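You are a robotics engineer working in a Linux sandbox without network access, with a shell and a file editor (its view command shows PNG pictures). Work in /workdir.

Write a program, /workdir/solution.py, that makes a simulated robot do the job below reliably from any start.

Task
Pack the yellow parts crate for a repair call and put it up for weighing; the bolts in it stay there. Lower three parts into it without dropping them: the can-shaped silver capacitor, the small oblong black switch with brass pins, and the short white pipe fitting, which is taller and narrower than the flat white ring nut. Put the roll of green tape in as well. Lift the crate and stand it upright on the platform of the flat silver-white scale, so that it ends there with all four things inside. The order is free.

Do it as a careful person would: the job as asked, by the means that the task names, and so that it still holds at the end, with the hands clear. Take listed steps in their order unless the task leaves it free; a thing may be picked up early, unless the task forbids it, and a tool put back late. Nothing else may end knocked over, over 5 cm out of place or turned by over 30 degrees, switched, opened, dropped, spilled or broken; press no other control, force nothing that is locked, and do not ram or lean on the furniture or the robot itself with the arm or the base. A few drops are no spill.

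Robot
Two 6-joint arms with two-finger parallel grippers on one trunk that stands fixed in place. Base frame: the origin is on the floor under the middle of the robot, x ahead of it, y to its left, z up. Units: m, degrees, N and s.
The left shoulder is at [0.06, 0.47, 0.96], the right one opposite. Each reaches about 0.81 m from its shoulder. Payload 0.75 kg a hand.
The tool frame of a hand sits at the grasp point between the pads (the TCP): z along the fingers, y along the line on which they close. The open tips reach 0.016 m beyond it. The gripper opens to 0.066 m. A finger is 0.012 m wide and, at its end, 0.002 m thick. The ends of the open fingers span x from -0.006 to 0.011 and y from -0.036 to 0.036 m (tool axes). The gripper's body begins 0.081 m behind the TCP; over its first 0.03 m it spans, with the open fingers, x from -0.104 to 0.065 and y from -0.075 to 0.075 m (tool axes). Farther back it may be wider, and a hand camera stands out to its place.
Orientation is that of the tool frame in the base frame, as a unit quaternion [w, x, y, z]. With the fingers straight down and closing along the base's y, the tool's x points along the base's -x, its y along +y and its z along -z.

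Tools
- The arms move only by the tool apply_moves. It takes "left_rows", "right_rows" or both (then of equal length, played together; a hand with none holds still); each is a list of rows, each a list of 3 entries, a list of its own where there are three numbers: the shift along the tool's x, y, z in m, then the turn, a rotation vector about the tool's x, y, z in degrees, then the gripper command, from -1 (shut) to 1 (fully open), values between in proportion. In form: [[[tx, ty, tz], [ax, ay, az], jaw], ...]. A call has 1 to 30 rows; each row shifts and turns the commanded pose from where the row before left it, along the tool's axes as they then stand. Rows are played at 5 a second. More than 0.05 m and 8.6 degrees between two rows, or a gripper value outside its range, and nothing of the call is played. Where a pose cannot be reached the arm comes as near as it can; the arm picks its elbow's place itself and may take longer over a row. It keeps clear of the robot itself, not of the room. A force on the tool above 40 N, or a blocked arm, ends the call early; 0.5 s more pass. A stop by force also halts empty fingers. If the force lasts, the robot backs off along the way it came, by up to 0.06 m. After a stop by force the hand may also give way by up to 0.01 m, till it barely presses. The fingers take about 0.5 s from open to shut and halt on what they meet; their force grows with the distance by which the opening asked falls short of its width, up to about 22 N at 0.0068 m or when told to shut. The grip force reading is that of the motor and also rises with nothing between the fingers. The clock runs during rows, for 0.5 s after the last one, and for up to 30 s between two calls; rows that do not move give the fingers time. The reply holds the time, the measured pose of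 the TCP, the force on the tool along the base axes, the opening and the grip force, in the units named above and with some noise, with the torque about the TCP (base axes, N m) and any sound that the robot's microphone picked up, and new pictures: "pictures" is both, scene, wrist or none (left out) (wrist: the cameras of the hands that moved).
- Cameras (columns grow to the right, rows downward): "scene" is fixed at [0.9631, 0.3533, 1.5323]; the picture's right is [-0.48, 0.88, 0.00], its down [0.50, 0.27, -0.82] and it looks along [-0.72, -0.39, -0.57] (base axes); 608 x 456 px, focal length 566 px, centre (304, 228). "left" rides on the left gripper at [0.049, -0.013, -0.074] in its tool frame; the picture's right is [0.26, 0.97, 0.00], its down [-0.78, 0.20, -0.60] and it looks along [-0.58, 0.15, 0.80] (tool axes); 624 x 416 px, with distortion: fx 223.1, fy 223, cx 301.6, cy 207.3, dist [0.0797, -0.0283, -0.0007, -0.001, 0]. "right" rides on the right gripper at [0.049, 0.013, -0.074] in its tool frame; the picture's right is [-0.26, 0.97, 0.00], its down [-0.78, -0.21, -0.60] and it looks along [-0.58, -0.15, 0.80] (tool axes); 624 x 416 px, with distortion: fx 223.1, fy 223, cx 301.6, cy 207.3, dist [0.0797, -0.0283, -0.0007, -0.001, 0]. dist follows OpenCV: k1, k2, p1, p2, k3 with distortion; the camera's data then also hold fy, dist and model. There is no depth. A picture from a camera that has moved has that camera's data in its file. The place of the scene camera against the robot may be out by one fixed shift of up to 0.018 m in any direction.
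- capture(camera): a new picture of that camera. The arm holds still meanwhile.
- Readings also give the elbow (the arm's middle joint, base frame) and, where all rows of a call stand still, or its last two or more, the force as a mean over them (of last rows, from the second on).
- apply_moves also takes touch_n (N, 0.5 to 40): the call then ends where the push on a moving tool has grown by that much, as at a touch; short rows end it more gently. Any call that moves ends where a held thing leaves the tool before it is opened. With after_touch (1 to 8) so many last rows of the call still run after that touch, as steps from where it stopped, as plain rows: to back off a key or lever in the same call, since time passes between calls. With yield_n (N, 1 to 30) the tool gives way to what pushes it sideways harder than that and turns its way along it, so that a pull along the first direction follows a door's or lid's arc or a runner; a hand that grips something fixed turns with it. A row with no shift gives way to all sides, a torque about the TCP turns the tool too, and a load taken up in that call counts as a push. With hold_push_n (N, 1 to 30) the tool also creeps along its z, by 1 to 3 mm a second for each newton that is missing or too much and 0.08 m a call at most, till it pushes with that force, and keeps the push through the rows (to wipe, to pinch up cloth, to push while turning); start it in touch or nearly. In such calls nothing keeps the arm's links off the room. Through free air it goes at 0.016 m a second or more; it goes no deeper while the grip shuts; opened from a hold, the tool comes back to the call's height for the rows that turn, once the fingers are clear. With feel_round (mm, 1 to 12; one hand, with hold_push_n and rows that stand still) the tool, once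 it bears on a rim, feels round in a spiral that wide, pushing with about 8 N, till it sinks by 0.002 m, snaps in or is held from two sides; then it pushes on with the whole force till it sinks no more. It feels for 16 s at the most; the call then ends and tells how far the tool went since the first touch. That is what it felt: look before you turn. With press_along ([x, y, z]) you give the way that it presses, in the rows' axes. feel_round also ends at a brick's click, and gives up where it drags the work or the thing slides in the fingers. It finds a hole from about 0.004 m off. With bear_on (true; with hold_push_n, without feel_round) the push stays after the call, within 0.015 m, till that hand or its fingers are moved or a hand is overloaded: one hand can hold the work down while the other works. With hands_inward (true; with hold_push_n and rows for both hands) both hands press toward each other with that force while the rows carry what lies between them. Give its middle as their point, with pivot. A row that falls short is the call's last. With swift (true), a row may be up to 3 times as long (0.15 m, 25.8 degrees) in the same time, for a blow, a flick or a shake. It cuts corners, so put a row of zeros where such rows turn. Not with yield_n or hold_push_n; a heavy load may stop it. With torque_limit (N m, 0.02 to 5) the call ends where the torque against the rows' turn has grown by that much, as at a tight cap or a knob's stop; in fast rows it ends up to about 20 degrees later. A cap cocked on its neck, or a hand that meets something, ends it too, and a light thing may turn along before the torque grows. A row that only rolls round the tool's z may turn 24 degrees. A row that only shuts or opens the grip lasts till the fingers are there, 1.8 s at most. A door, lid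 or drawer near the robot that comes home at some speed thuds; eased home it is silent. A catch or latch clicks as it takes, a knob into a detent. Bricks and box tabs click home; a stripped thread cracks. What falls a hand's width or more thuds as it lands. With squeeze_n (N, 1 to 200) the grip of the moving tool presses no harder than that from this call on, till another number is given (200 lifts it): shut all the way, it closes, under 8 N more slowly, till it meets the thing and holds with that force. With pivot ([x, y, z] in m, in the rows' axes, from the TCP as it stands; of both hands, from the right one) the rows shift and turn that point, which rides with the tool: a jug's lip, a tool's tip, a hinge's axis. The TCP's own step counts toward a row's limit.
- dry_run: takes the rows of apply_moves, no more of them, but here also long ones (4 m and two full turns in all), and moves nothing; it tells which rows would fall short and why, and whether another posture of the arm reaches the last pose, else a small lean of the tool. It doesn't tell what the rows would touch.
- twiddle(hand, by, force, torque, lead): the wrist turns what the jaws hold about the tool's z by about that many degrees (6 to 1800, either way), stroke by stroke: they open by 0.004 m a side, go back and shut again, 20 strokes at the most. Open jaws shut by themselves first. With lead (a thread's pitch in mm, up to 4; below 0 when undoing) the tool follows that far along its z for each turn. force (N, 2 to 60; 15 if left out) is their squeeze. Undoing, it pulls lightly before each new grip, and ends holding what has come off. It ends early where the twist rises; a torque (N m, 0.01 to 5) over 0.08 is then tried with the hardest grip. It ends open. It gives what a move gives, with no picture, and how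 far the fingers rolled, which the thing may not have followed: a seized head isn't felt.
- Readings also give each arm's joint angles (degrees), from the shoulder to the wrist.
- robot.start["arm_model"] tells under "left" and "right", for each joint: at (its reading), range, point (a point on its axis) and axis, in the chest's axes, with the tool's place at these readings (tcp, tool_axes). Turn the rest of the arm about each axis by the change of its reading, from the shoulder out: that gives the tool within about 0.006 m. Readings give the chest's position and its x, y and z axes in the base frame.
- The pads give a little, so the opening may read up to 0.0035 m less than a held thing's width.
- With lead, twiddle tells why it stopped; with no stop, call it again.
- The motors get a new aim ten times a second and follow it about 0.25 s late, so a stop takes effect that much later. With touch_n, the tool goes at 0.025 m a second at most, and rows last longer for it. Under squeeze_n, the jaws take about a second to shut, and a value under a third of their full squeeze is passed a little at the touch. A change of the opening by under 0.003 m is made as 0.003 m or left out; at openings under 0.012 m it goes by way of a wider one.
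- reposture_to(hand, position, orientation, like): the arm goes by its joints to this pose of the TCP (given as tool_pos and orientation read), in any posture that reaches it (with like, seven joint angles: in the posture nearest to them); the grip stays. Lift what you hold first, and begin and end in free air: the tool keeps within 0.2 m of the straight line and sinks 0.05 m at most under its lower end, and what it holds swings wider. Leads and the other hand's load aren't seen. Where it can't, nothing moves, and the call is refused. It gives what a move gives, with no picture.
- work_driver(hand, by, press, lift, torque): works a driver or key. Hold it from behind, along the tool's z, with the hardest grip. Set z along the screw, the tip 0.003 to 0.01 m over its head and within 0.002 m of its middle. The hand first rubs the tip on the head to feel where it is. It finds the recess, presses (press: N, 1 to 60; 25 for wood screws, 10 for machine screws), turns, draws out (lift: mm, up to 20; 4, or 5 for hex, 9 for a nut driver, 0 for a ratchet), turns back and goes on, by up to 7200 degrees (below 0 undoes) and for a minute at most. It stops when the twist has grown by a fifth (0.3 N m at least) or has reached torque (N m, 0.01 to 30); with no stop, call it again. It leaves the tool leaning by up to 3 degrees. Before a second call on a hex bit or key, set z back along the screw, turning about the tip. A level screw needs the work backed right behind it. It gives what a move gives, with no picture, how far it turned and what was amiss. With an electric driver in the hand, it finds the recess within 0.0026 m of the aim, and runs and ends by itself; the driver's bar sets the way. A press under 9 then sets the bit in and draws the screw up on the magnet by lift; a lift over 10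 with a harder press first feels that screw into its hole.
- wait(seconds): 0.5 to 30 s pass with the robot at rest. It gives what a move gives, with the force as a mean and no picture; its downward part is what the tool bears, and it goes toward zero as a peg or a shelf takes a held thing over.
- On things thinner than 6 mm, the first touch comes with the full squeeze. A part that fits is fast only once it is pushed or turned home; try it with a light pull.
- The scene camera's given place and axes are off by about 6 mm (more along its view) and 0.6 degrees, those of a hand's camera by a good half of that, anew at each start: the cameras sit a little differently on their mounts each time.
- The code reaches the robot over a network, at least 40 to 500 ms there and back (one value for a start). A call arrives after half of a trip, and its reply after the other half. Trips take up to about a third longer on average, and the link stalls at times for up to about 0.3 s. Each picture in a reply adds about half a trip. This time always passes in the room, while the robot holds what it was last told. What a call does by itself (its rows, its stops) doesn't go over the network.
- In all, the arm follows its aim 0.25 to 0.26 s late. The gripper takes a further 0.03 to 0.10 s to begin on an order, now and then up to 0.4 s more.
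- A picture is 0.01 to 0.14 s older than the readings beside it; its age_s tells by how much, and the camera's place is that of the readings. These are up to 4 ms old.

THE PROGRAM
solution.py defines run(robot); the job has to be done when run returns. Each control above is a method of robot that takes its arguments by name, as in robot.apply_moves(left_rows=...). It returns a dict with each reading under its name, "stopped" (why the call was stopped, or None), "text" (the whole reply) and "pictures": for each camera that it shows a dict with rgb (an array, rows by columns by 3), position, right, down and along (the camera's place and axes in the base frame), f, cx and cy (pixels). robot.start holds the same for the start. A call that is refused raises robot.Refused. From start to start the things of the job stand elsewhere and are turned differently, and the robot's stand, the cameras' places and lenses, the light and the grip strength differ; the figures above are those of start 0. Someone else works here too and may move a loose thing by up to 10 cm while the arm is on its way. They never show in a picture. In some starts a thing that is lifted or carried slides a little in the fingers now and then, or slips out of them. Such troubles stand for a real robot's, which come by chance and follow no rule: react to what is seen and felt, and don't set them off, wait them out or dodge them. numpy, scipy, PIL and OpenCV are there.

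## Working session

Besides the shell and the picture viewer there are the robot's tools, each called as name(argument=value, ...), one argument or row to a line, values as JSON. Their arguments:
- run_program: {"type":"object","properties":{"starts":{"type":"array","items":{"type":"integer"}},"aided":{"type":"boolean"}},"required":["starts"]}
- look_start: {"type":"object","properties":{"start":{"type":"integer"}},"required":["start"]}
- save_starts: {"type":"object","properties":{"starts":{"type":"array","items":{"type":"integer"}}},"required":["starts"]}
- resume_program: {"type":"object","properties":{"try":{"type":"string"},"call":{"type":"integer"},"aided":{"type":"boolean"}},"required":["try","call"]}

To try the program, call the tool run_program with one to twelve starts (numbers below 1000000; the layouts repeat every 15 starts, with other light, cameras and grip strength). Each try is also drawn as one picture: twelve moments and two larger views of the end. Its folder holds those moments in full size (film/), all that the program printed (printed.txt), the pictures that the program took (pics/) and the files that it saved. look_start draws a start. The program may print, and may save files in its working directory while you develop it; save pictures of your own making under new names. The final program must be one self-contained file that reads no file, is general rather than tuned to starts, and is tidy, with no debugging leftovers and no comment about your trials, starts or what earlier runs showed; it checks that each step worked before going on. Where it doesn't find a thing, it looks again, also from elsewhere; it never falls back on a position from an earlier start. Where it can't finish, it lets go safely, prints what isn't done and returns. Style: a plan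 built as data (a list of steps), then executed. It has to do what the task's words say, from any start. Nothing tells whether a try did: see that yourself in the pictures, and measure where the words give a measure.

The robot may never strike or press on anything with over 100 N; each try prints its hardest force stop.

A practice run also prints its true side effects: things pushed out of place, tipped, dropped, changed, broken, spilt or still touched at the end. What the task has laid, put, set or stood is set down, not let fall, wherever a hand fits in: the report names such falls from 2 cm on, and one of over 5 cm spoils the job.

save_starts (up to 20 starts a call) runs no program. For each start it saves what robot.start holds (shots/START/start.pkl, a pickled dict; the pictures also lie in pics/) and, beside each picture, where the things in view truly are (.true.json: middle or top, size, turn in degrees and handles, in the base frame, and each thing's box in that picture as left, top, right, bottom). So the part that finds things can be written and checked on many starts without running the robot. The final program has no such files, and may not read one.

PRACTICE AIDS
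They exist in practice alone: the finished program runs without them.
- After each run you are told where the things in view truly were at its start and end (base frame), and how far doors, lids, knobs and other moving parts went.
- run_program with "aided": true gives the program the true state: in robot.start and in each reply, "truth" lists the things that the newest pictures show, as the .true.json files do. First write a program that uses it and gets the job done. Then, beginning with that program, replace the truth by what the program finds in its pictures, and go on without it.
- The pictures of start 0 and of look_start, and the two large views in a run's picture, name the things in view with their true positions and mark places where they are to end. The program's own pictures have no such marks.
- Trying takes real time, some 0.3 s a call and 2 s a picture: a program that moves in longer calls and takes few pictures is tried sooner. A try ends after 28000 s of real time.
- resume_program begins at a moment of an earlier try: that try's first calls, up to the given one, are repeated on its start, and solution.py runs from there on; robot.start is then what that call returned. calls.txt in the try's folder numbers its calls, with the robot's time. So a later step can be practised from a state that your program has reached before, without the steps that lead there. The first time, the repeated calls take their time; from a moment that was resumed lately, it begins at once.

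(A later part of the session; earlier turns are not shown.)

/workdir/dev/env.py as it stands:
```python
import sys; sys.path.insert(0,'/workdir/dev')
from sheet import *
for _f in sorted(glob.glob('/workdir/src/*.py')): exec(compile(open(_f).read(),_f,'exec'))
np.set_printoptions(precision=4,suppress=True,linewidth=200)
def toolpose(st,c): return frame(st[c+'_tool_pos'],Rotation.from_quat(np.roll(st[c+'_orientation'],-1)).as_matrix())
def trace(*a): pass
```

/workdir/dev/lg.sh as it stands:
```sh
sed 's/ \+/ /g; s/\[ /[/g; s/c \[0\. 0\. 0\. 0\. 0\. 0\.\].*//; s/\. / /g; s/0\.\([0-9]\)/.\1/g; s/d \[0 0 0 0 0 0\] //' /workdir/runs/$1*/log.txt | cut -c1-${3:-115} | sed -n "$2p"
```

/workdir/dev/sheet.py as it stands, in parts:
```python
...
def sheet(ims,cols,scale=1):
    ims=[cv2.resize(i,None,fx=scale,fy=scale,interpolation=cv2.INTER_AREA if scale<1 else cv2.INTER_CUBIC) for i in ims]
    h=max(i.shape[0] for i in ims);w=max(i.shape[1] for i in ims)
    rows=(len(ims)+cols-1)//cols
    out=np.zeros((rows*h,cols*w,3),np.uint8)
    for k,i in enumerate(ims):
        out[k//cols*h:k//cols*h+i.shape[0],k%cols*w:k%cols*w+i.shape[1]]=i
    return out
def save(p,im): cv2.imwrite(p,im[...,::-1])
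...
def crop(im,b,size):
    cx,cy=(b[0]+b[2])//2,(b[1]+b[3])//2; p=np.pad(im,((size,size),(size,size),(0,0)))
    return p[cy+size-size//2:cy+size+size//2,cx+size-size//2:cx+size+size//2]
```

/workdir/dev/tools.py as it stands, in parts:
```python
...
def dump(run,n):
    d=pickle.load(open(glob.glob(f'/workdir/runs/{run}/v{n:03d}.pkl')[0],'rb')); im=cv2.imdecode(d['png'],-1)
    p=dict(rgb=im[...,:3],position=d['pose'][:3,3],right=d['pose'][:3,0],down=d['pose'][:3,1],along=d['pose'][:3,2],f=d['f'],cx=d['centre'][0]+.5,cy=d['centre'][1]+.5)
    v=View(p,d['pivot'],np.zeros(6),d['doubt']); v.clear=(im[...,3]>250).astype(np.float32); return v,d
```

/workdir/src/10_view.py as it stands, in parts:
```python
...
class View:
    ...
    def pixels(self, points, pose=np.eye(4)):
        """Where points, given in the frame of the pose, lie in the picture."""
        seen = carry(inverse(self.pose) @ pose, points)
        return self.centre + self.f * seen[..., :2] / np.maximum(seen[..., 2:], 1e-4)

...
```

```bash
cd /workdir && cat src/30_plan.py
```

```text
# ---------------------------------------------------------------------------------------------
# Choosing grasps, places and ways.  A cost of 1 weighs like a fall of one millimetre.
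# ---------------------------------------------------------------------------------------------

SAFE_Z = BENCH_Z + 0.165   # above this nothing is in the way
STAND_OFF = frame((0, 0, -0.055))   # a grasp is aimed from this far back
HOPELESS = 90


def lack(room, wanted):
    """The cost of having less room than wanted; it grows steeply where none is left."""
    return 24 * np.maximum(1 - room / wanted, 0) ** 2 + HOPELESS * np.clip(1 - room / (0.25 * wanted), 0, None)


def room_of(poses, points, blocks):
    """The least distance from the points to the blocks, for each pose."""
    cloud = carry(poses.astype(np.float32), points.astype(np.float32))
    return np.min([block.distance(cloud).min(1) for block in blocks], 0)


def strain(arm, poses):
    return lack(0.005 - arm.overreach(poses), 0.016)


def minimise(cost, samples, spread, rounds, brood=12):
    """A random search that scatters new samples ever closer round the best ones.  Gives the best and its cost."""
    random, costs = np.random.default_rng(0), cost(samples)
    for k in range(rounds):
        best = np.argsort(costs)[:8]
        fresh = np.repeat(samples[best], brood, 0)
        fresh += random.normal(size=fresh.shape) * spread * 0.75 ** k
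        samples, costs = np.vstack([samples[best], fresh]), np.r_[costs[best], cost(fresh)]
    return samples[costs.argmin()], costs.min()


def way_out(arm, pose, points, blocks):
    """Poses that lead up from the pose to the safe height, within reach and clear of the blocks."""
    path, scale = [], np.array([0.004, 0.004, 0.003, 3.5, 3.5, 3.0])
    while carry(pose, points)[:, 2].min() < SAFE_Z and len(path) < 30:
        def cost(swerves):
            poses = nudged(pose, swerves + [0, 0, 0.012, 0, 0, 0])
            return (lack(room_of(poses, points, blocks), 0.016) + strain(arm, poses)
                    + 0.4 * np.sum((swerves / scale) ** 2, 1))

        swerve = np.zeros((1, 6))
        swerve = minimise(cost, swerve, scale * [1, 1, 0, 1, 1, 1], 4 if cost(swerve) > 0.3 else 0, brood=8)[0]
        pose = nudged(pose, swerve + [0, 0, 0.012, 0, 0, 0])
        path.append(pose)
    return path


def way_across(arm, start, goal, points):
    """Poses from start to goal that keep to the safe height and lean as far as the reach needs."""
    leg = difference(goal, start)
    count = int(max(np.linalg.norm(leg[:3]) / 0.027, np.linalg.norm(leg[3:]) / 5.3)) + 1
    path = []
    for k in range(1, count):
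        pose = between(start, goal, k / count)
        outward = unit(pose[:3, 3] - arm.shoulder)
        turns = np.arange(0, 40.0)[:, None] * np.r_[0, 0, 0, unit(np.cross(pose[:3, 2], outward))]
        poses = nudged(pose, turns)
        poses[:, 2, 3] += np.maximum(SAFE_Z - carry(poses, points)[..., 2].min(1), 0)
        path.append(poses[np.argmin(np.maximum(arm.overreach(poses), -0.003))])
    return path + [goal]


def vantage(arm, point):
    """A pose at the safe height, as upright as the reach allows, whose fingers point at the point."""
    forward, aside = box(np.arange(0, 56, 5.0), np.arange(-40, 41, 5.0), [0])[:, :2].T
    axes = tool_axes(0, forward, aside)
    poses = frame(point + axes[..., 2] * (SAFE_Z + 0.025 - point[2]) / axes[:, 2:, 2], axes)
    return poses[np.argmin(20 * strain(arm, poses) + 2 * forward + np.abs(aside))]


def grasp_for(arm, thing, grip, forward, blocks):
    """The best tool pose for this grip and forward lean, and its cost."""
    yaws = np.arange(-180, 180, 10.0) if thing.shape.round else np.array([0, 180.0])
    yaw, aside = box(yaws, np.arange(-16, 17, 4.0) * (not thing.shape.tippy), [0])[:, :2].T
    pads = frame(grip.point, tool_axes(0 if thing.shape.round else yaw, forward, aside))
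    poses = thing.pose @ frame(rotation=spin(z=yaw * thing.shape.round)) @ pads @ inverse(PAD)
    points, cost = hand_points(grip.opening), 0.6 * np.abs(aside) + 0.02 * np.abs(wrapped(yaw + yaw_of(thing.pose)))
    for share in (0, 0.5, 1):
        there = poses @ between(np.eye(4), STAND_OFF, share)
        cost += (strain(arm, there) + lack(room_of(there, points, blocks), 0.02)) / 2
    cost += lack(carry(poses, points)[..., 2].min(1) - BENCH_Z + 0.001, 0.005)
    return poses[cost.argmin()], cost.min()


class Packing:
    """The inside of the crate as a place to put things."""

    CELL = 0.002
    CELLS = box(np.arange(-0.07, 0.071, CELL), np.arange(-0.114, 0.115, CELL), [FLOOR_Z]).reshape(71, 115, 3)

    def __init__(self):
        self.pose = None
        self.things = {}   # Matches in the crate's frame
        self.bare = np.zeros(self.CELLS.shape[:2], bool)

    def walls(self):
        return [Block(self.pose @ frame(foot), size) for foot, size in CRATE_WALLS]

    def contents(self):
        return [thing.shape.block(self.pose @ thing.pose) for thing in self.things.values()]

    def divide(self):
        """A thin wall across the middle, which keeps two hands at the crate apart."""
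        return Block(self.pose, (0.3, 0.004, 0.5))

    def spans(self, pose):
        return CRATE.block(self.pose).gaps(pose[:3, 3])[0] < 0

    def facing(self, pose):
        """The crate's pose, or that turned half round, whichever has its x away from the robot."""
        return pose if pose[0, 0] > 0 else pose @ HALF_TURN

    def orient(self, view):
        """Turn the crate's pose end for end if its silhouette then agrees better with what is yellow."""
        yellow = view.tones[..., YELLOW] > 0.8
        self.pose = min((self.pose, self.pose @ HALF_TURN),
                        key=lambda pose: np.sum(view.clear * (view.silhouette(CRATE.edges[0].solids, pose) != yellow)))

    def note_floor(self, view):
        """Remember where the picture shows bare floor between the bolts."""
        seen = view.in_sight(self.CELLS.reshape(-1, 3), self.pose).reshape(self.bare.shape)
        if seen.mean() > 0.1:
            yellow = sample(view.tones, view.pixels(self.CELLS, self.pose))[..., YELLOW]
            self.bare |= seen & (yellow > 0.72 * cv2.dilate(yellow * seen, np.ones((9, 9), np.uint8)))

    def recognise(self, view, name):
        """The best match of the thing inside, however it lies, or None."""
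        matches = [match for shape in SHAPES[name]
                   for match in view.search(shape, around(self.pose, 0.11), self.pose[2, 3] + BOLTS_Z, TUMBLED, 8)
                   if self.spans(match.pose)]
        matches = sorted(matches, key=lambda match: -match.quality)[:4]
        return best_of(matches + [view.fit(match.shape, match.pose, TUMBLED, WIDELY[1:]) for match in matches], 0.4, 0.35)

    def bare_radius(self, places):
        radius = cv2.distanceTransform(np.pad(self.bare, 1).astype(np.uint8), cv2.DIST_L2, 5) * self.CELL
        return sample(radius, ((places - self.CELLS[0, 0, :2]) / self.CELL + 1)[None, :, ::-1])[0]

    def place_for(self, arm, load, opening, wanted):
        """The best tool pose in which to let go of the load, near the wanted place if it can be, and its cost."""
        shape, walls, contents = load.shape, self.walls(), self.contents()
        wanted = np.array(wanted) * np.sign(self.pose[0, 0])
        hand, hull = hand_points(opening), points_of([shape.hull])
        square = wrapped(yaw_of(self.pose), 180) - yaw_of(inverse(load.pose) @ frame(rotation=POINTING_DOWN))

        def judged(samples):
            x, y, lift, tilt_x, tilt_y, yaw = samples.T
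            poses = frame(carry(self.pose, np.c_[x, y, 0 * x]), spin(tilt_x, tilt_y) @ spin(z=square + yaw))
            bare = self.bare_radius(samples[:, :2])
            floor = self.pose[2, 3] + np.where(shape.tippy & (bare > shape.radius - 0.001), FLOOR_Z, BOLTS_Z)
            cloud = carry(poses, hull)
            rise, rest = floor - cloud[..., 2].min(1), floor
            middles = carry(poses, np.array([[0, 0, shape.size[2] / 2]]))[:, 0]
            for block in contents:
                top = block.pose[2, 3] + block.size[2]
                rise = np.maximum(rise, np.where(block.gaps(cloud)[0] < 0.004, top - cloud[..., 2], 0).max(1))
                rest = np.where(block.gaps(middles)[0] < -0.01, np.maximum(rest, top), rest)
            rise += np.abs(lift)
            poses[:, 2, 3] += rise
            tools = poses @ inverse(load.pose)
            fall = middles[:, 2] + rise - rest - shape.size[2] / 2
            cost = (1000 * np.maximum(fall, 0) + 3000 * np.maximum(fall - 0.012, 0) + 500 * (rest - floor)
                    + 100 * np.linalg.norm(samples[:, :2] - wanted, axis=1) + 0.1 * np.hypot(tilt_x, tilt_y)
                    + HOPELESS * ((np.abs(x) > 0.07) | (np.abs(y) > 0.11))
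                    + lack(room_of(poses, hull, walls), 0.008) + lack(room_of(tools, hand, walls + contents), 0.013)
                    + lack(carry(tools, hand)[..., 2].min(1) - floor + 0.003, 0.005)
                    + strain(arm, tools) + strain(arm, shifted(tools, (0, 0, 0.03))) / 2)
            if shape.tippy:
                cost += (2 * np.hypot(tilt_x, tilt_y) + 1500 * np.clip(shape.radius + 0.005 - bare, 0, 0.012)
                         + 1000 * (rest - floor))
            return tools, cost

        limits = np.array([0.045, 0.09, 0.01, 0, 0, 45] if shape.tippy else [0.04, 0.085, 0.015, 30, 12, 45])
        found = []
        for yaw, narrow in ((0, 0.2), (65, 1), (-65, 1)):
            samples = np.random.default_rng(1).uniform(-1, 1, (700, 6)) * limits * [1, 1, 1, 1, 1, narrow]
            found.append(minimise(lambda batch: judged(batch)[1], samples + [0, 0, 0, 0, 0, yaw],
                                  np.array([0.008, 0.012, 0.004, 5, 4, 8]), 9))
            if found[-1][1] < 12:
                break
        best, cost = min(found, key=lambda result: result[1])
        return judged(best[None])[0][0], cost


def pinch_for(arm, crate, goal, blocks):
    """The best tool pose for pinching the crate's near wall, from where it stands to the goal, and its cost."""
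    along, lean = box(np.arange(0.04, 0.081, 0.005), np.arange(20, 56, 2.5), [0])[:, :2].T
    pads = frame(np.c_[0 * along - 0.0728, arm.side * along, 0 * along + 0.1], tool_axes(-90.0 * arm.side, lean))
    holds = pads @ inverse(PAD)
    poses, points = crate.facing(crate.pose) @ holds, hand_points(0.03)
    cost = (lack(room_of(poses, points, crate.walls()), 0.01) + lack(room_of(poses, points, blocks), 0.015)
            + strain(arm, poses) + strain(arm, shifted(crate.facing(goal), (0, 0, 0.03)) @ holds)
            + 0.1 * np.abs(lean - 35) + 100 * np.abs(along - 0.055))
    return poses[cost.argmin()], cost.min()
```

```bash
cd /workdir && cat src/40_job.py
```

```text
# ---------------------------------------------------------------------------------------------
# The job
# ---------------------------------------------------------------------------------------------

BENCH_AREA = (0.18, 0.7, -0.52, 0.52)
LOOKOUTS = [(0.52, 0.0), (0.56, 0.2), (0.36, 0.24), (0.42, 0.42), (0.56, -0.24), (0.36, -0.24), (0.42, -0.42)]
SCENE_DOUBT, HAND_DOUBT = (0.015, 0.015, 0.015, 0.6, 0.6, 0.6), (0.005, 0.005, 0.006, 3, 3, 3)   # at the start
PINCH_OPENING = 0.03
HOVER = 0.027   # the crate is carried this far over the platform
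PLATFORM = frame((0, 0.048, SCALE.size[2]))   # standing here, the crate keeps off the scale's button


class Job:
    """What is known of the bench, and the skills that the plan is made of."""

    def __init__(self, robot):
        self.body = Body(robot)
        self.crate = Packing()
        self.scale = None
        self.loose = {}        # Matches of the things that lie outside the crate
        self.taken = None      # the name of the thing in hand, and the pose it was taken from
        self.let_go = set()    # the names of the things that have been let go in the crate
        self.carrying = False  # whether the hands hold the crate

    # ----- Moving among the things -----

    def fixtures(self):
        blocks = [Block(standing(0.5, 0, z=0), (1, 1, BENCH_Z - 0.015))]
        if self.scale is not None:
            blocks.append(SCALE.block(self.scale))
        return blocks + (self.crate.walls() if self.crate.pose is not None else [])

    def things(self, but=None):
        return [thing.shape.block(thing.pose) for name, thing in self.loose.items() if name != but] + self.crate.contents()

    def climb(self, arm, pose, points, also=()):
        """The way up from a pose.  Things that the hand straddles there are left straight behind."""
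        others = [block for block in self.things() if block.distance(carry(pose, points)).min() > 0.003]
        return way_out(arm, pose, points, [*self.fixtures(), *others, *also])

    def descent(self, arm, goal, points, also=()):
        return np.array(self.climb(arm, goal, points, also)[::-1] + [goal])

    def rise(self, arm, also=()):
        self.body.follow({arm: self.climb(arm, arm.pose, arm.points(), also)}, 0.014)

    def cross(self, arm, goal):
        self.rise(arm)
        self.body.follow({arm: way_across(arm, arm.pose, goal, arm.points())})

    def park(self, but=None):
        for arm in self.body.arms:
            if arm is not but and apart(arm.pose, arm.rest) > 0.05:
                self.cross(arm, arm.rest)

    def travel(self, arm, goal):
        """Go over everything to a pose at the safe height, with the other arm out of the way."""
        self.park(but=arm)
        self.cross(arm, goal)

    # ----- Looking -----

    def screened(self, view):
        """The view with the crate's walls as blinds."""
        return view.behind([wall.blind() for wall in self.crate.walls()])

    def look(self, arm):
        """A picture of the hand's camera.  What the hand holds is measured anew, and then left out."""
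        view = self.body.look(arm)
        if arm.load:
            doubt, view.doubt = view.doubt, FIXED
            near, far = (view.fit(arm.load.shape, arm.pose @ arm.load.pose, HELD, reaches) for reaches in (CLOSELY, WIDELY))
            match = far if far.support > near.support + 0.15 else near
            trace('held', match, arm.pose @ arm.load.pose, view)
            if match.support > 0.45:
                arm.load = replace(match, pose=inverse(arm.pose) @ match.pose)
            view.doubt = doubt
            view.cover([arm.load.shape.hull], arm.pose @ arm.load.pose, 5)
        return view

    def face(self, point, arm=None):
        """Point a hand's camera at the point.  Gives the arm."""
        arm = arm or min(self.body.arms, key=lambda arm: np.linalg.norm(point - arm.shoulder))
        self.travel(arm, vantage(arm, point))
        return arm

    def views_of_bench(self, scene_doubt=FIXED):
        """Pictures from more and more places."""
        self.park()
        yield self.body.overlook(scene_doubt)
        for x, y in LOOKOUTS:
            yield self.look(self.face(np.array([x, y, BENCH_Z])))

    def watch_crate(self, looseness=RESTING):
        """Follow the crate with the scene camera, unless an arm hides it.  Gives how far it seems to have moved."""
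        view, old = self.body.overlook(), self.crate.pose
        match = view.fit(CRATE, old, looseness, WIDELY[1:])
        trace('watch', match, old, view)
        if match.support < 0.65:
            found = view.search(CRATE, around(old, 0.13), old[2, 3], np.maximum(looseness, LEVEL))
            match = best_of(found, match.support + 0.15, 0.3) or match
            trace('watch2', match, old, view)
        if match.good(0.55, 0.25):
            self.crate.pose = CRATE.turned_like(match.pose, old)
        return CRATE.shift_between(self.crate.pose, old)

    def sight_crate(self, arm):
        """A picture of the hand's camera, by which the hand's pose is tied to the crate's if its outline shows."""
        view = self.look(arm)
        match = view.fit(CRATE, self.crate.pose, FIXED, WIDELY[1:])
        trace('crate', match, self.crate.pose, view)
        if match.good(0.35, 0.03) and np.linalg.norm(match.correction[:3]) < 0.018:
            view.correct(match.correction)
        elif match.visible > 0.1:
            raise Trouble("the crate is not where it was")
        return self.screened(view)

    def find_large(self, shape, views):
        """The pose of the crate or the scale and the view that shows it best.  It ends at one that leaves no doubt."""
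        found = []
        for view in views:
            match = best_match(view, [shape], BENCH_AREA, visible=0.4)
            trace('large', match, None, view)
            if match:
                found.append((match, view))
                if match.support > 0.8:
                    break
        if not found:
            raise Lost("it is not to be seen")
        match, view = max(found, key=lambda sighting: sighting[0].support)
        view.correct(match.correction)
        return match.pose, view

    def find_crate(self):
        """Find the crate, and learn from it how far each camera is off."""
        self.crate.pose, view = self.find_large(CRATE, self.views_of_bench(SCENE_DOUBT))
        self.crate.orient(view)
        for arm, looseness in zip(self.body.arms, (LEVEL, RESTING)):
            view = self.body.look(self.face(self.crate.pose[:3, 3] - [0.03, 0, 0], arm), HAND_DOUBT)
            match = best_of((view.fit(CRATE, self.crate.pose @ frame((0, along, 0)), looseness, (40, *WIDELY))
                             for along in (0, 0.01, -0.01)), 0.45, 0.25)
            trace('first', match, self.crate.pose, view)
            if not match:
                raise Trouble(f"the {arm.name} hand does not see the crate")
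            view.correct(match.correction)
            self.crate.pose = match.pose
            self.crate.note_floor(self.screened(view))
        self.park()
        view = self.body.overlook(SCENE_DOUBT)
        match = view.fit(CRATE, self.crate.pose, FIXED, WIDELY)
        trace('tie', match, self.crate.pose, view)
        if not match.good(0.6, 0.4) or np.linalg.norm(match.correction[:3]) > 0.045:
            raise Trouble("the cameras disagree about the crate")
        view.correct(match.correction)

    def find_scale(self):
        self.scale, _ = self.find_large(SCALE, map(self.screened, self.views_of_bench()))

    def survey(self):
        """Note where the things seem to be, to go there and to keep clear of them."""
        view = self.screened(self.body.overlook())
        for name, shapes in SHAPES.items():
            match = best_match(view, shapes[:1], BENCH_AREA, support=0.38)
            trace(name, match, None, view)
            if match:
                self.loose[name] = match

    def spot(self, view, name, pose, radius):
        """The thing, if it lies outside the crate within the radius of the pose."""
        levels = [BENCH_Z]
        if self.scale is not None and SCALE.block(self.scale).gaps(pose[:3, 3])[0] < radius:
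            levels.append(BENCH_Z + SCALE.size[2])
        for shapes in (SHAPES[name][:1], SHAPES[name]):
            match = best_match(self.screened(view), shapes, around(pose, radius), levels)
            if match and not self.crate.spans(match.pose):
                trace(name, match, pose, view)
                return match
        trace(name, None, pose, view)
        return None

    def seen_inside(self, name, guess):
        """Look into the crate for the thing, from either side, and note how it lies."""
        found = None
        for arm in sorted(self.body.arms, key=lambda arm: -apart(arm.pose, arm.rest)):
            view = self.sight_crate(self.face(np.r_[guess[:2, 3], self.crate.pose[2, 3] + 0.04], arm))
            self.crate.note_floor(view)
            match = self.crate.recognise(view, name)
            trace('inside', match, guess, view, self.crate)
            found = best_of([found, match], 0.4 if name in self.let_go else 0.6, 0.35)
            if found and found.support > 0.6:
                break
        if found:
            self.crate.things[name] = replace(found, pose=inverse(self.crate.pose) @ found.pose)
            print('noted', name, SHAPES[name].index(found.shape), round(tilt_of(found.pose)), self.crate.things[name].pose[:3, 3].round(3))
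        return bool(found)

    def guesses(self, name):
        """Poses near which the thing may be, the likeliest first."""
        if name in self.loose:
            yield self.loose.pop(name).pose
        for count, view in enumerate(self.views_of_bench()):
            for shapes in (SHAPES[name][:1], SHAPES[name][1:]):
                match = best_match(self.screened(view), shapes, BENCH_AREA, support=0.45)
                trace('guess', match, None, view)
                if match:
                    yield match.pose
            if count == 0:
                yield self.crate.pose

    def locate(self, name):
        """Find the thing, outside the crate or in it, and see it from close by.  Its neighbours are looked over too."""
        for guess in self.guesses(name):
            if self.crate.spans(guess):
                if self.seen_inside(name, guess):
                    return
                continue
            view = self.look(self.face(guess[:3, 3]))
            match = self.spot(view, name, guess, 0.03) or self.spot(view, name, guess, 0.13)
            if match:
                view.correct(match.correction)
                for other, thing in self.loose.items():
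                    if apart(thing.pose, match.pose) < 0.2:
                        self.loose[other] = self.spot(view, other, thing.pose, 0.03) or thing
                self.loose[name] = match
                return
        raise Lost(f"the {name} is not to be seen")

    # ----- Packing -----

    def choose_grasp(self, name, place):
        """The arm, the grip and the thing's pose in the hand that serve best for both taking it and putting it in."""
        thing, blocks = self.loose[name], self.fixtures() + self.things(but=name)
        grasps = [(*grasp_for(arm, thing, grip, forward, blocks), arm, grip)
                  for arm in self.body.arms for grip in thing.shape.grips for forward in (10, 0, 20, 32, 45)]
        best, least = None, 2 * HOPELESS
        for pose, cost, arm, grip in sorted(grasps, key=lambda grasp: round(grasp[1] / 3)):
            if cost < min(HOPELESS, least - 4):
                load = replace(thing, pose=inverse(pose) @ thing.pose)
                cost += self.crate.place_for(arm, load, grip.release, place)[1]
                if cost < least:
                    best, least = (arm, grip, load), cost
        if not best:
            raise Trouble(f"no hand gets at the {name}")
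        print('grasp', name, best[0].name, round(least, 1))
        return best

    def aim(self, arm, name, load):
        """Line the hand up with the thing by its own camera.  Gives the tool pose of the grasp."""
        for _ in range(3):
            view, seen = self.look(arm), self.loose[name]
            view = self.screened(view)
            match = (best_match(view, [seen.shape], around(seen.pose, 0.02), [seen.pose[2, 3]], 0.45)
                     or view.fit(seen.shape, seen.pose, RESTING, WIDELY[2:]))
            trace('aim', match, seen.pose, view)
            if match.support < 0.45 or match.visible < 0.4:
                break
            view.correct(match.correction)
            self.loose[name] = replace(match, pose=match.shape.turned_like(match.pose, seen.pose))
            grasp = self.loose[name].pose @ inverse(load.pose)
            if apart(grasp @ STAND_OFF, arm.pose) < 0.014:
                return grasp
            self.body.follow({arm: [grasp @ STAND_OFF]}, 0.014)
        raise Trouble(f"the {name} is not where it was")

    def pick(self, name, place):
        arm, grip, load = self.choose_grasp(name, place)
        path = self.descent(arm, self.loose[name].pose @ inverse(load.pose) @ STAND_OFF, hand_points(grip.opening))
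        arm.opening, arm.release = grip.opening, grip.release
        self.travel(arm, path[0])
        self.body.follow({arm: path}, 0.02)
        grasp = self.aim(arm, name, load)
        self.body.follow({arm: [between(grasp @ STAND_OFF, grasp, 0.3), grasp]}, 0.01)
        self.body.settle({arm: grasp})
        self.body.grip([arm], 0)
        print('gap', name, arm.gap, (1000 * difference(arm.pose, grasp)[:3]).round(1))
        if not 0.4 * grip.width < arm.gap < grip.width + 0.008:
            raise Trouble(f"the fingers missed the {name}")
        self.taken = name, self.loose.pop(name).pose
        arm.load = replace(load, pose=inverse(arm.pose) @ self.taken[1])
        self.rise(arm)

    def way_to_place(self, arm, place):
        """The way down to the best place for the arm's load, in the crate's frame."""
        goal, cost = self.crate.place_for(arm, arm.load, arm.release, place)
        print('put', round(cost, 1), (1000 * (inverse(self.crate.pose) @ goal @ arm.load.pose)[:3, 3]).round())
        if cost > 1.5 * HOPELESS:
            raise Trouble("there is no room in the crate")
        return inverse(self.crate.pose) @ self.descent(arm, goal, arm.points())

    def set_down(self, arm, path):
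        """Follow the path down with the load and let go at its end.  Gives the load as it was left."""
        self.body.follow({arm: path}, 0.01)
        miss = difference(arm.pose, path[-1])
        print('down', (1000 * miss[:3]).round(1))
        if np.linalg.norm(miss[:3]) > 0.003:
            self.body.follow({arm: path[-1:]}, 0.01)
        if apart(arm.pose, path[-1]) > 0.016:
            raise Trouble("something is in the way")
        left, arm.load = replace(arm.load, pose=arm.pose @ arm.load.pose), None
        self.body.grip([arm], arm.release)
        return left

    def put(self, arm, name, place):
        for _ in range(4):
            path, planned = self.way_to_place(arm, place), arm.load
            self.travel(arm, self.crate.pose @ path[0])
            if self.watch_crate() > 0.012:
                continue
            self.sight_crate(arm)
            if planned.shape.shift_between(planned.pose, arm.load.pose) < 0.007:
                before, now = (carry(path[-1] @ load.pose, load.shape.hull.corners)[:, 2].min() for load in (planned, arm.load))
                self.loose[name] = self.set_down(arm, shifted(self.crate.pose @ path, (0, 0, max(before - now, 0))))
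                self.let_go.add(name)
                self.rise(arm)
                return
        raise Trouble("things keep shifting")

    def holder(self):
        return next((arm for arm in self.body.arms if arm.load), None)

    def pack(self, name, place):
        """Lower the thing into the crate, near the place (ahead of its middle and to the left) if that can be."""
        if not self.holder():
            self.locate(name)
            if name in self.crate.things:
                return
            self.pick(name, place)
        self.put(self.holder(), name, place)
        self.locate(name)
        if name not in self.crate.things:
            raise Trouble(f"the {name} has not stayed in the crate")

    # ----- Weighing -----

    def over_scale(self):
        return SCALE.block(self.scale).gaps(carry(self.crate.pose, points_of([CRATE.hull])))[0].min() < 0

    def watch_scale(self):
        """Follow the scale with the scene camera, as long as the crate does not cover it."""
        if not self.over_scale():
            view = self.screened(self.body.overlook())
            match = view.fit(SCALE, self.scale, RESTING, WIDELY[1:])
            if match.support < 0.55:
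                match = best_of(view.search(SCALE, around(self.scale, 0.13), BENCH_Z), 0.75) or match
            trace('scale', match, self.scale, view)
            if match.support > 0.55 and match.visible > 0.25:
                self.scale = match.pose

    def on_platform(self):
        """The pose in which the crate is to end."""
        return CRATE.turned_like(self.scale @ PLATFORM, self.crate.pose)

    def take_crate(self):
        """Pinch the crate's near wall with both hands."""
        paths, divide = {}, [self.crate.divide()]
        for arm in self.body.arms:
            grasp, cost = pinch_for(arm, self.crate, self.on_platform(), self.things() + divide)
            print('pinch', arm.name, round(cost, 1), (inverse(self.crate.pose) @ grasp)[:3, 3], round(tilt_of(grasp @ frame(rotation=POINTING_DOWN))))
            if cost > 2 * HOPELESS:
                raise Trouble(f"the {arm.name} hand does not get at the crate")
            paths[arm] = inverse(self.crate.pose) @ self.descent(arm, grasp, hand_points(PINCH_OPENING), divide)
            arm.opening = arm.release = PINCH_OPENING
            self.cross(arm, self.crate.pose @ paths[arm][0])
        self.expect_crate()
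        for arm in self.body.arms:
            self.sight_crate(arm)
        for arm, path in paths.items():
            self.body.follow({arm: self.crate.pose @ path}, 0.01)
        self.body.settle({arm: self.crate.pose @ path[-1] for arm, path in paths.items()})
        self.expect_crate()
        self.carrying = True
        self.body.grip(self.body.arms, 0)
        print('gaps', [arm.gap for arm in self.body.arms])
        self.expect_wall()

    def expect_crate(self):
        if self.watch_crate() > 0.012:
            raise Trouble("the crate has been moved")

    def expect_wall(self):
        if not all(0.001 < arm.gap < 0.008 for arm in self.body.arms):
            raise Trouble("a hand does not have the crate's wall")

    def shift_crate(self, goal):
        """Move both hands as if the crate between them went to the goal."""
        start = self.crate.pose
        holds = {arm: inverse(start) @ arm.pose for arm in self.body.arms}
        try:
            self.body.follow({arm: [between(start, goal, k / 4) @ hold for k in (1, 2, 3, 4)]
                              for arm, hold in holds.items()}, 0.008)
        finally:
            self.crate.pose = between(*(arm.pose @ inverse(hold) for arm, hold in holds.items()), 0.5)
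        print('hands', [(difference(arm.pose, goal @ hold) * [1e3, 1e3, 1e3, 1, 1, 1]).round(1) for arm, hold in holds.items()], [arm.gap for arm in holds])

    def bring_crate(self, offset, tolerance):
        """Carry the crate till the scene camera sees it at this offset from its place on the platform."""
        for _ in range(4):
            self.shift_crate(shifted(self.on_platform(), offset))
            self.expect_wall()
            self.watch_crate(SWAYING)
            self.watch_scale()
            goal = shifted(self.on_platform(), offset)
            print('crate off', (difference(self.crate.pose, goal) * [1e3, 1e3, 1e3, 1, 1, 1]).round(1))
            if tilt_of(self.crate.pose) > 20:
                break
            if CRATE.shift_between(self.crate.pose, goal) < tolerance:
                return
        raise Trouble("the crate does not follow the hands")

    def upright_at(self, z):
        return standing(*self.crate.pose[:2, 3], yaw_of(self.crate.pose), z)

    def at_rest(self):
        """The crate's pose if it stood on what is under it."""
        return self.upright_at(BENCH_Z + SCALE.size[2] * self.over_scale())

    def leave_crate(self):
        """Lower the crate onto what is under it and let go."""
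        try:
            self.shift_crate(shifted(self.at_rest(), (0, 0, -0.004)))
        finally:
            self.carrying = False
            self.body.grip(self.body.arms, PINCH_OPENING)
        self.watch_crate(SWAYING)
        for arm in self.body.arms:
            self.rise(arm, [self.crate.divide()])

    def crate_in_place(self):
        """Look whether the crate stands upright on the platform, off the button."""
        self.park()
        self.watch_crate(SWAYING)
        if tilt_of(self.crate.pose) < 3:
            self.crate.pose = self.at_rest()
            self.watch_crate()
        self.watch_scale()
        off = np.abs(difference(self.crate.pose, self.on_platform()))
        print('in place?', (off * [1e3, 1e3, 1e3, 1, 1, 1]).round(1))
        return np.all(off < (0.02, 0.009, 0.005, 3, 3, 6))

    def weigh(self):
        """Stand the crate on the scale's platform.  It comes in from the side that has no button."""
        if self.crate_in_place():
            return
        self.take_crate()
        self.shift_crate(self.upright_at(self.on_platform()[2, 3] + HOVER))
        ahead = self.scale[:3, 0]
        self.bring_crate(ahead * (ahead @ difference(self.crate.pose, self.on_platform())[:3]) + (0, 0, HOVER), 0.012)
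        self.bring_crate((0, 0, HOVER), 0.012)
        self.bring_crate((0, 0, 0.012), 0.006)
        self.leave_crate()
        if not self.crate_in_place():
            raise Trouble("the crate does not stand where it should")

    # ----- When something has gone wrong -----

    def recover(self):
        """Get the hands clear.  The crate is set down; a part that is still held stays in the hand."""
        self.body.pause()
        if self.carrying:
            self.leave_crate()
        for arm in self.body.arms:
            if arm.load and arm.gap < EMPTY_GAP:
                fallen = arm.pose @ arm.load.pose
                self.loose[self.taken[0]], arm.load = replace(arm.load, pose=standing(*fallen[:2, 3])), None
            if not arm.load and arm.opening == 0:
                self.body.grip([arm], arm.release)
            self.rise(arm)
        self.park()
        if self.crate.pose is not None:
            self.watch_crate()

    def put_back(self):
        """Set a part that is still held down where it was taken from."""
        arm = self.holder()
        if arm:
            name, pose = self.taken
            path = self.descent(arm, pose @ inverse(arm.load.pose), arm.points())
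            self.travel(arm, path[0])
            self.loose[name] = self.set_down(arm, path)
            self.rise(arm)
```

```bash
cd /workdir && cat src/90_run.py dev/build.sh dev/trace.py dev/ed.py dev/tools.py
```

```text
# ---------------------------------------------------------------------------------------------
# The plan
# ---------------------------------------------------------------------------------------------

@dataclass(frozen=True)
class Step:
    words: str
    skill: object
    arguments: tuple = ()
    vital: bool = False   # without it, the later steps cannot be done


PACKING = [Step("put the switch into the crate", Job.pack, ("switch", (0.02, 0.02))),
           Step("put the tape into the crate", Job.pack, ("tape", (0.03, -0.04))),
           Step("put the capacitor into the crate", Job.pack, ("capacitor", (0.03, 0.085))),
           Step("put the fitting into the crate", Job.pack, ("fitting", (-0.03, -0.075)))]
PLAN = [Step("find the crate", Job.find_crate, vital=True),
        Step("look over the bench", Job.survey),
        Step("find the scale", Job.find_scale, vital=True),
        *PACKING,
        *PACKING,   # a second round for what was out of sight or hemmed in at first
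        Step("stand the crate on the scale", Job.weigh)]


def succeeds(job, words, action, attempts):
    """Try the action till it works, with the hands brought clear after each failure."""
    for _ in range(attempts):
        try:
            action()
            return True
        except Lost as trouble:
            print(f"TROUBLE {words}: {trouble}")
            break
        except Trouble as trouble:
            print(f"TROUBLE {words}: {trouble}")
        for _ in range(3):
            with suppress(Trouble):
                job.recover()
                break
    return False


def run(robot):
    job, done = Job(robot), set()
    for step in PLAN:
        if step in done:
            continue
        print('STEP', step.words)
        if succeeds(job, step.words, lambda: step.skill(job, *step.arguments), attempts=4):
            done.add(step)
        elif not succeeds(job, "put the part back", job.put_back, attempts=3) or step.vital:
            break
    left = [step.words for step in dict.fromkeys(PLAN) if step not in done]
    print("Not done: " + "; ".join(left) if left else "The packed crate stands on the scale.")
cd /workdir; cat src/*.py dev/trace.py > solution.py; python3 -c "import ast;ast.parse(open('solution.py').read())"


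import builtins, pickle, zlib
_count = [0]
_log = open('log.txt', 'w')
def print(*a):
    builtins.print(*a, file=_log, flush=True)
    if str(a[0]).split()[0] in ('TROUBLE', 'Not', 'The', 'in'): builtins.print(*a)
def trace(tag, match, expected, view, crate=None):
    _count[0] += 1
    K = [1e3, 1e3, 1e3, 1, 1, 1]
    if match is None:
        print(f'{_count[0]:3d} {tag} none'); P = None
    else:
        d = difference(match.pose, expected) * K if expected is not None else np.zeros(0)
        print(f'{_count[0]:3d} {tag} {match.support:.2f}/{match.visible:.2f}/{int(match.marked)}', match.pose[:3, 3].round(3), round(yaw_of(match.pose)),
              'd', d.round().astype(int), 'c', (match.correction * K).round(1), 'e', (view.error * K).round(1))
        P = frame(view.pivot) @ inverse(nudged(frame(view.pivot), match.correction)) @ match.pose
    im = (view.rgb * (0.6 + 0.4 * view.clear[..., None])).clip(0, 255).astype(np.uint8)
    if P is not None:
        for u in view.pixels(match.shape.seen_from(view.eye_in(P))[0], P).round().astype(int):
            if 0 <= u[0] < im.shape[1] and 0 <= u[1] < im.shape[0]: im[u[1], u[0]] = (255, 0, 0)
    cv2.putText(im, f'{_count[0]} {tag}', (4, 18), 0, 0.6, (0, 255, 255), 2)
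    cv2.imwrite(f't{_count[0]:03d}.jpg', im[..., ::-1], [cv2.IMWRITE_JPEG_QUALITY, 90])
    pickle.dump(dict(tag=tag, png=cv2.imencode('.png', np.dstack([view.rgb.clip(0, 255), view.clear * 255]).astype(np.uint8))[1], pose=view.pose, pivot=view.pivot, f=view.f,
                     centre=view.centre, doubt=view.doubt, expected=expected, found=None if match is None else match.pose,
                     crate=crate and crate.pose, things=crate and {n: (t.shape.size, t.shape.radius, t.pose) for n, t in crate.things.items()}), open(f'v{_count[0]:03d}.pkl', 'wb'))
np.set_printoptions(precision=4, suppress=True, linewidth=200)
H,S,V,A,P,J,R=('/workdir/src/'+n+'.py' for n in ('00_head','05_shapes','10_view','20_arm','30_plan','40_job','90_run'))
def sub(f,a,b,n=1):
    s=open(f).read(); assert s.count(a)>=1,(f,a); assert n==0 or s.count(a)==n,(f,a,s.count(a)); open(f,'w').write(s.replace(a,b))
def cut(f,a,b,new):
    s=open(f).read(); i=s.index(a); j=s.index(b,i) if b else len(s); open(f,'w').write(s[:i]+new+s[j:])
from env import *
import time
TRUE={'tape':'insulating tape','fitting':'union tailpiece','capacitor':'run capacitor','switch':'pressure switch','crate':'parts bin','scale':'kitchen scale'}
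def mkview(r,c,doubt=None,err=None):
    p=r['pictures'][c]; err=np.zeros(6) if err is None else err
    if c=='scene': return View(p,p['position'],err,doubt or [.0]*6)
    T=toolpose(r,c); v=View(p,T[:3,3],err,doubt or [.003]*3+[1]*3); v.cover(fingers(r[c+'_finger_gap']),nudged(T,err),5); return v
def cpose(t): return standing(*t['centre'][:2],t['yaw'])
def apparent(v,m): return frame(v.pivot)@inverse(nudged(frame(v.pivot),m.correction))@m.pose
def overlay(v,m,sc=3,size=None,text=''):
    P=apparent(v,m); im=cv2.resize((v.rgb*(0.7+0.3*v.clear[...,None])).clip(0,255).astype(np.uint8),None,fx=sc,fy=sc,interpolation=cv2.INTER_CUBIC)
    pts=m.shape.seen_from(v.eye_in(P))[0]; U=(v.pixels(pts,P)+.5)*sc-.5
    for u in U: cv2.circle(im,tuple(u.clip(-1e4,1e4).round().astype(int)),1,(255,0,0),-1 if sc>2 else 0)
    if size:
        c=((U.min(0)+U.max(0))/2).clip(0,im.shape[1::-1]).astype(int); im=crop(im,[*c,*c],size).copy()
    cv2.putText(im,f'{text} {m.support:.2f} {m.visible:.2f} {int(m.marked)}',(2,14),0,0.5,(0,255,255),1)
    return im
def dump(run,n):
    d=pickle.load(open(glob.glob(f'/workdir/runs/{run}/v{n:03d}.pkl')[0],'rb')); im=cv2.imdecode(d['png'],-1)
    p=dict(rgb=im[...,:3],position=d['pose'][:3,3],right=d['pose'][:3,0],down=d['pose'][:3,1],along=d['pose'][:3,2],f=d['f'],cx=d['centre'][0]+.5,cy=d['centre'][1]+.5)
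    v=View(p,d['pivot'],np.zeros(6),d['doubt']); v.clear=(im[...,3]>250).astype(np.float32); return v,d
```

View /workdir/dev/a.png

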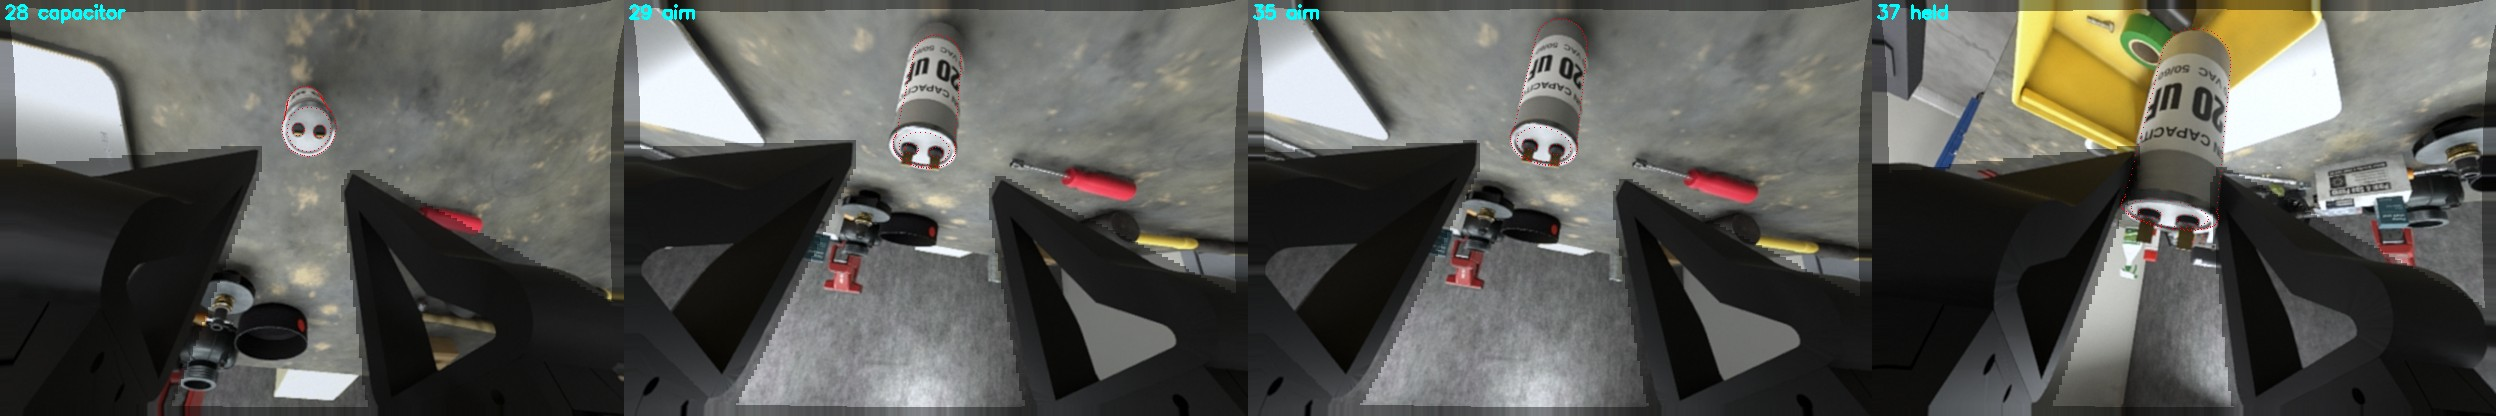

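```bash
cd /workdir && cp -r src src_014 && sh dev/lg.sh 014_start24 '25,50' 220; cat dev/tr.py dev/t20.py dev/t26.py dev/t24b.py
```

```text
down [-.5 -.4 -1.4]
 18 crate 1.00/.33/1 [.354 -.022 .86 ] -168 c [.1 .1 -.7 -0 -.3 -0 ] e [2 2.7 1.1 .5 .8 -.1]
 19 inside .68/1.00/1 [.368 -.008 .871] 17 d [2 -8 -2 3 0 3] c [-0 -.2 .5 -.1 -0 -0 ] e [2.1 2.8 .4 .5 .5 -.1]
noted switch 0 4 [-.016 -.011 .011]
STEP put the tape into the crate
 20 tape 1.00/1.00/1 [.357 -.244 .86 ] 2 d [0 5 0 0 0 3] c [.1 0 -.4 -.2 .8 -0 ] e [-1.1 -1.6 -2.1 -.3 -3.9 0 ]
 21 fitting .98/1.00/1 [.464 -.262 .86 ] 0 d [-2 5 0 0 0 2] c [.1 .1 -.3 -.7 .2 0 ] e [-1 -1.5 -2.5 -.5 -3.1 0 ]
grasp tape right 1.9
 22 aim .96/.86/1 [.355 -.248 .86 ] 1 d [-2 -4 0 0 0 -1] c [.1 .1 .7 -.7 1.4 -0 ] e [-1 -1.5 -2.5 -.5 -3.1 0 ]
gap tape .0133 [.3 -1.4 -2 ]
put 21.6 [-27 -3 40.]
 23 watch 1.00/.87/1 [.354 -.022 .86 ] -168 
 24 held .97/.56/1 [.385 -.018 1.029] 14 d [2 0 0 0 0 2] 
 25 crate .94/.34/1 [.354 -.022 .86 ] -168 c [1.5 2.3 2.3 .7 -1.3 -1.1] e [-.9 -1.5 -1.8 -1.2 -1.7 0 ]
down [-.9 1.8 .9]
 26 crate .95/.44/1 [.354 -.022 .86 ] -168 c [-2.2 .2 -3.5 -1.2 -.6 -.4] e [.7 .9 .5 -.5 -2.9 -1 ]
 27 inside .89/1.00/1 [.389 -.049 .876] 2 d [8 -37 -25 26 6 -6] c [-.1 -.3 .1 -.3 -.1 -0 ] e [-1.6 1.1 -3.1 -1.7 -3.6 -1.4]
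noted tape 0 22 [-.028 .034 .016]
STEP put the capacitor into the crate
 28 capacitor .82/1.00/1 [.456 .289 .86 ] 99 d [-3 5 0 0 0 0] c [.1 -.1 -5.7 .3 1.1 0 ] e [2.1 2.8 .4 .5 .5 -.1]
grasp capacitor left 6.7
 29 aim .36/1.00/1 [.458 .289 .86 ] 99 d [2 1 0 0 0 0] c [-1 -.3 11.1 .2 2.5 0 ] e [2.2 2.7 -5.3 .8 1.6 -.1]
TROUBLE put the capacitor into the crate: the capacitor is not where it was
 30 watch .98/1.00/1 [.354 -.022 .86 ] -168 
 31 capacitor .76/1.00/1 [.456 .29 .86 ] 100 d [0 1 0 0 0 1] c [0 -0 -.2 .5 .3 0 ] e [2.2 2.7 -5.3 .8 1.6 -.1]
grasp capacitor left 6.7
import sys,glob,os; sys.path.insert(0,'/workdir/dev')
from sheet import *
d=glob.glob(f'/workdir/runs/{sys.argv[1]}*')[0]
fs=[f for n in sys.argv[2].split(',') for k in (range(int(n.split('-')[0]),int(n.split('-')[-1])+1)) for f in glob.glob(f'{d}/**/t{k:03d}.jpg',recursive=True)]
cols=int(sys.argv[3]) if len(sys.argv)>3 else 3
save('/workdir/dev/a.png',sheet([cv2.imread(f)[...,::-1] for f in fs],cols,float(sys.argv[4]) if len(sys.argv)>4 else 1))
from tools import *
K=np.array([1e3,1e3,1e3,1,1,1])
class Rb:
    def __init__(s,st): s.start=st
    def capture(s,camera): return s.start
for s in range(int(sys.argv[1]),int(sys.argv[2])):
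    st=load(s); tr=truth(s); J=Job(Rb(st))
    v=J.body.overlook(SCENE_DOUBT)
    ms=v.search(CRATE,BENCH_AREA,BENCH_Z); m=best_of(ms,visible=.4); T=cpose(tr['parts bin'])
    fl=v.fit(CRATE,m.pose@HALF_TURN,LEVEL)
    out=f'{s} crate {m.support:.2f}/{m.visible:.2f} yaw {wrapped(yaw_of(m.pose)-yaw_of(T)):.0f} flip {fl.support:.2f}'
    t=v.fit(CRATE,T,FIXED,(40,*WIDELY)); v.correct(t.correction); J.crate.pose=T
    v=J.screened(J.body.overlook())
    for n,shs in (('scale',[SCALE]),('tape',SHAPES['tape'][:1])):
        m=best_match(v,shs,BENCH_AREA,visible=.4,support=.38)
        out+=f' | {n} '+(f"{m.support:.2f}/{m.visible:.2f} {1000*np.linalg.norm(m.pose[:2,3]-tr[TRUE[n]]['centre'][:2]):.0f}" if m else 'none')
    print(out,flush=True)
from tools import *
K=np.array([1e3,1e3,1e3,1,1,1])
def variant(rgb,boost,close,top):
    red, green, blue = np.moveaxis(np.maximum(cv2.GaussianBlur(rgb,(0,0),.6), 0), -1, 0)
    glare=np.clip((np.minimum(red,green)-225)/25,0,1)
    y=np.minimum((np.minimum(red, 1.15 * green) - blue) / 50*(1+boost*glare),top).astype(np.float32)
    if close: y=y+glare*(cv2.morphologyEx(y,cv2.MORPH_CLOSE,np.ones((close,close),np.uint8))-y)
    return y
VAR=[WIDELY[1:],WIDELY,(40,*WIDELY),(60,40,*WIDELY)]
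res={}
runs=sorted(glob.glob('/workdir/runs/01[34]_*'))[int(sys.argv[1])::2]
for r in runs:
    r=r.split('/')[-1]
    for l in open(f'/workdir/runs/{r}/log.txt'):
        w=l.split()
        if len(w)>2 and w[0].isdigit() and w[1] in('first','crate','tie'):
            v,d=dump(r,int(w[0]))
            loose,reach={'first':(LEVEL,(40,*WIDELY)),'crate':(FIXED,WIDELY[1:]),'tie':(FIXED,WIDELY)}[w[1]]
            row=[]; v.tones[...,YELLOW]=variant(v.rgb,3,15,2)
            for var in VAR:
                m=v.fit(CRATE,d['expected'],loose,var)
                row.append([m.support,m.visible,*((v.error+m.correction)*K)])
            res[(r,int(w[0]),w[1])]=np.array(row)
pickle.dump(res,open(f'r{sys.argv[1]}.pkl','wb'))
import pickle,numpy as np
np.set_printoptions(precision=2,suppress=True,linewidth=200)
R={**pickle.load(open('r0.pkl','rb')),**pickle.load(open('r1.pkl','rb'))}
for t in ('first','crate','tie'):
    A=np.array([v for k,v in R.items() if k[2]==t]); print(t,len(A),'mean',A[:,:,0].mean(0),'q10',np.quantile(A[:,:,0],.1,axis=0),'min',A[:,:,0].min(0),'rms c',np.sqrt((A[:,:,2:5]**2).sum(2).mean(0)))
for k,v in R.items():
    if v[:,0].min()<.65 or np.ptp(v[:,2:5],axis=0).max()>5: print(k[0][4:],k[1],k[2],v[:,0],v[0,2:5].round(),v[3,2:5].round())
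```

```bash
cd /workdir/dev && export OPENBLAS_NUM_THREADS=1 && cat > t27.py <<'EOF'
from tools import *
ims=[]
for r in sorted(glob.glob('/workdir/runs/01[34]_*')):
    r=r.split('/')[-1]; cur=None; last=None
    for l in open(f'/workdir/runs/{r}/log.txt'):
        w=l.split()
        if w[0]=='STEP': cur=l
        if cur and 'capacitor' in cur and len(w)>2 and w[0].isdigit() and w[1]=='aim': last=int(w[0]); sup=w[2]
    v,d=dump(r,last)
    u=v.pixels(np.array([[0,0,.05]]),d['found'])[0].astype(int)
    im=cv2.resize(v.rgb.clip(0,255).astype(np.uint8),None,fx=2,fy=2,interpolation=cv2.INTER_CUBIC)
    c=crop(im,[*(2*u),*(2*u)],380).copy(); cv2.putText(c,f'{r[4:]} {last} {sup}',(2,14),0,.5,(0,255,255),1); ims.append(c)
save('a.png',sheet(ims,4,1))
EOF
python3 t27.py && echo ok
```

```text
ok
```

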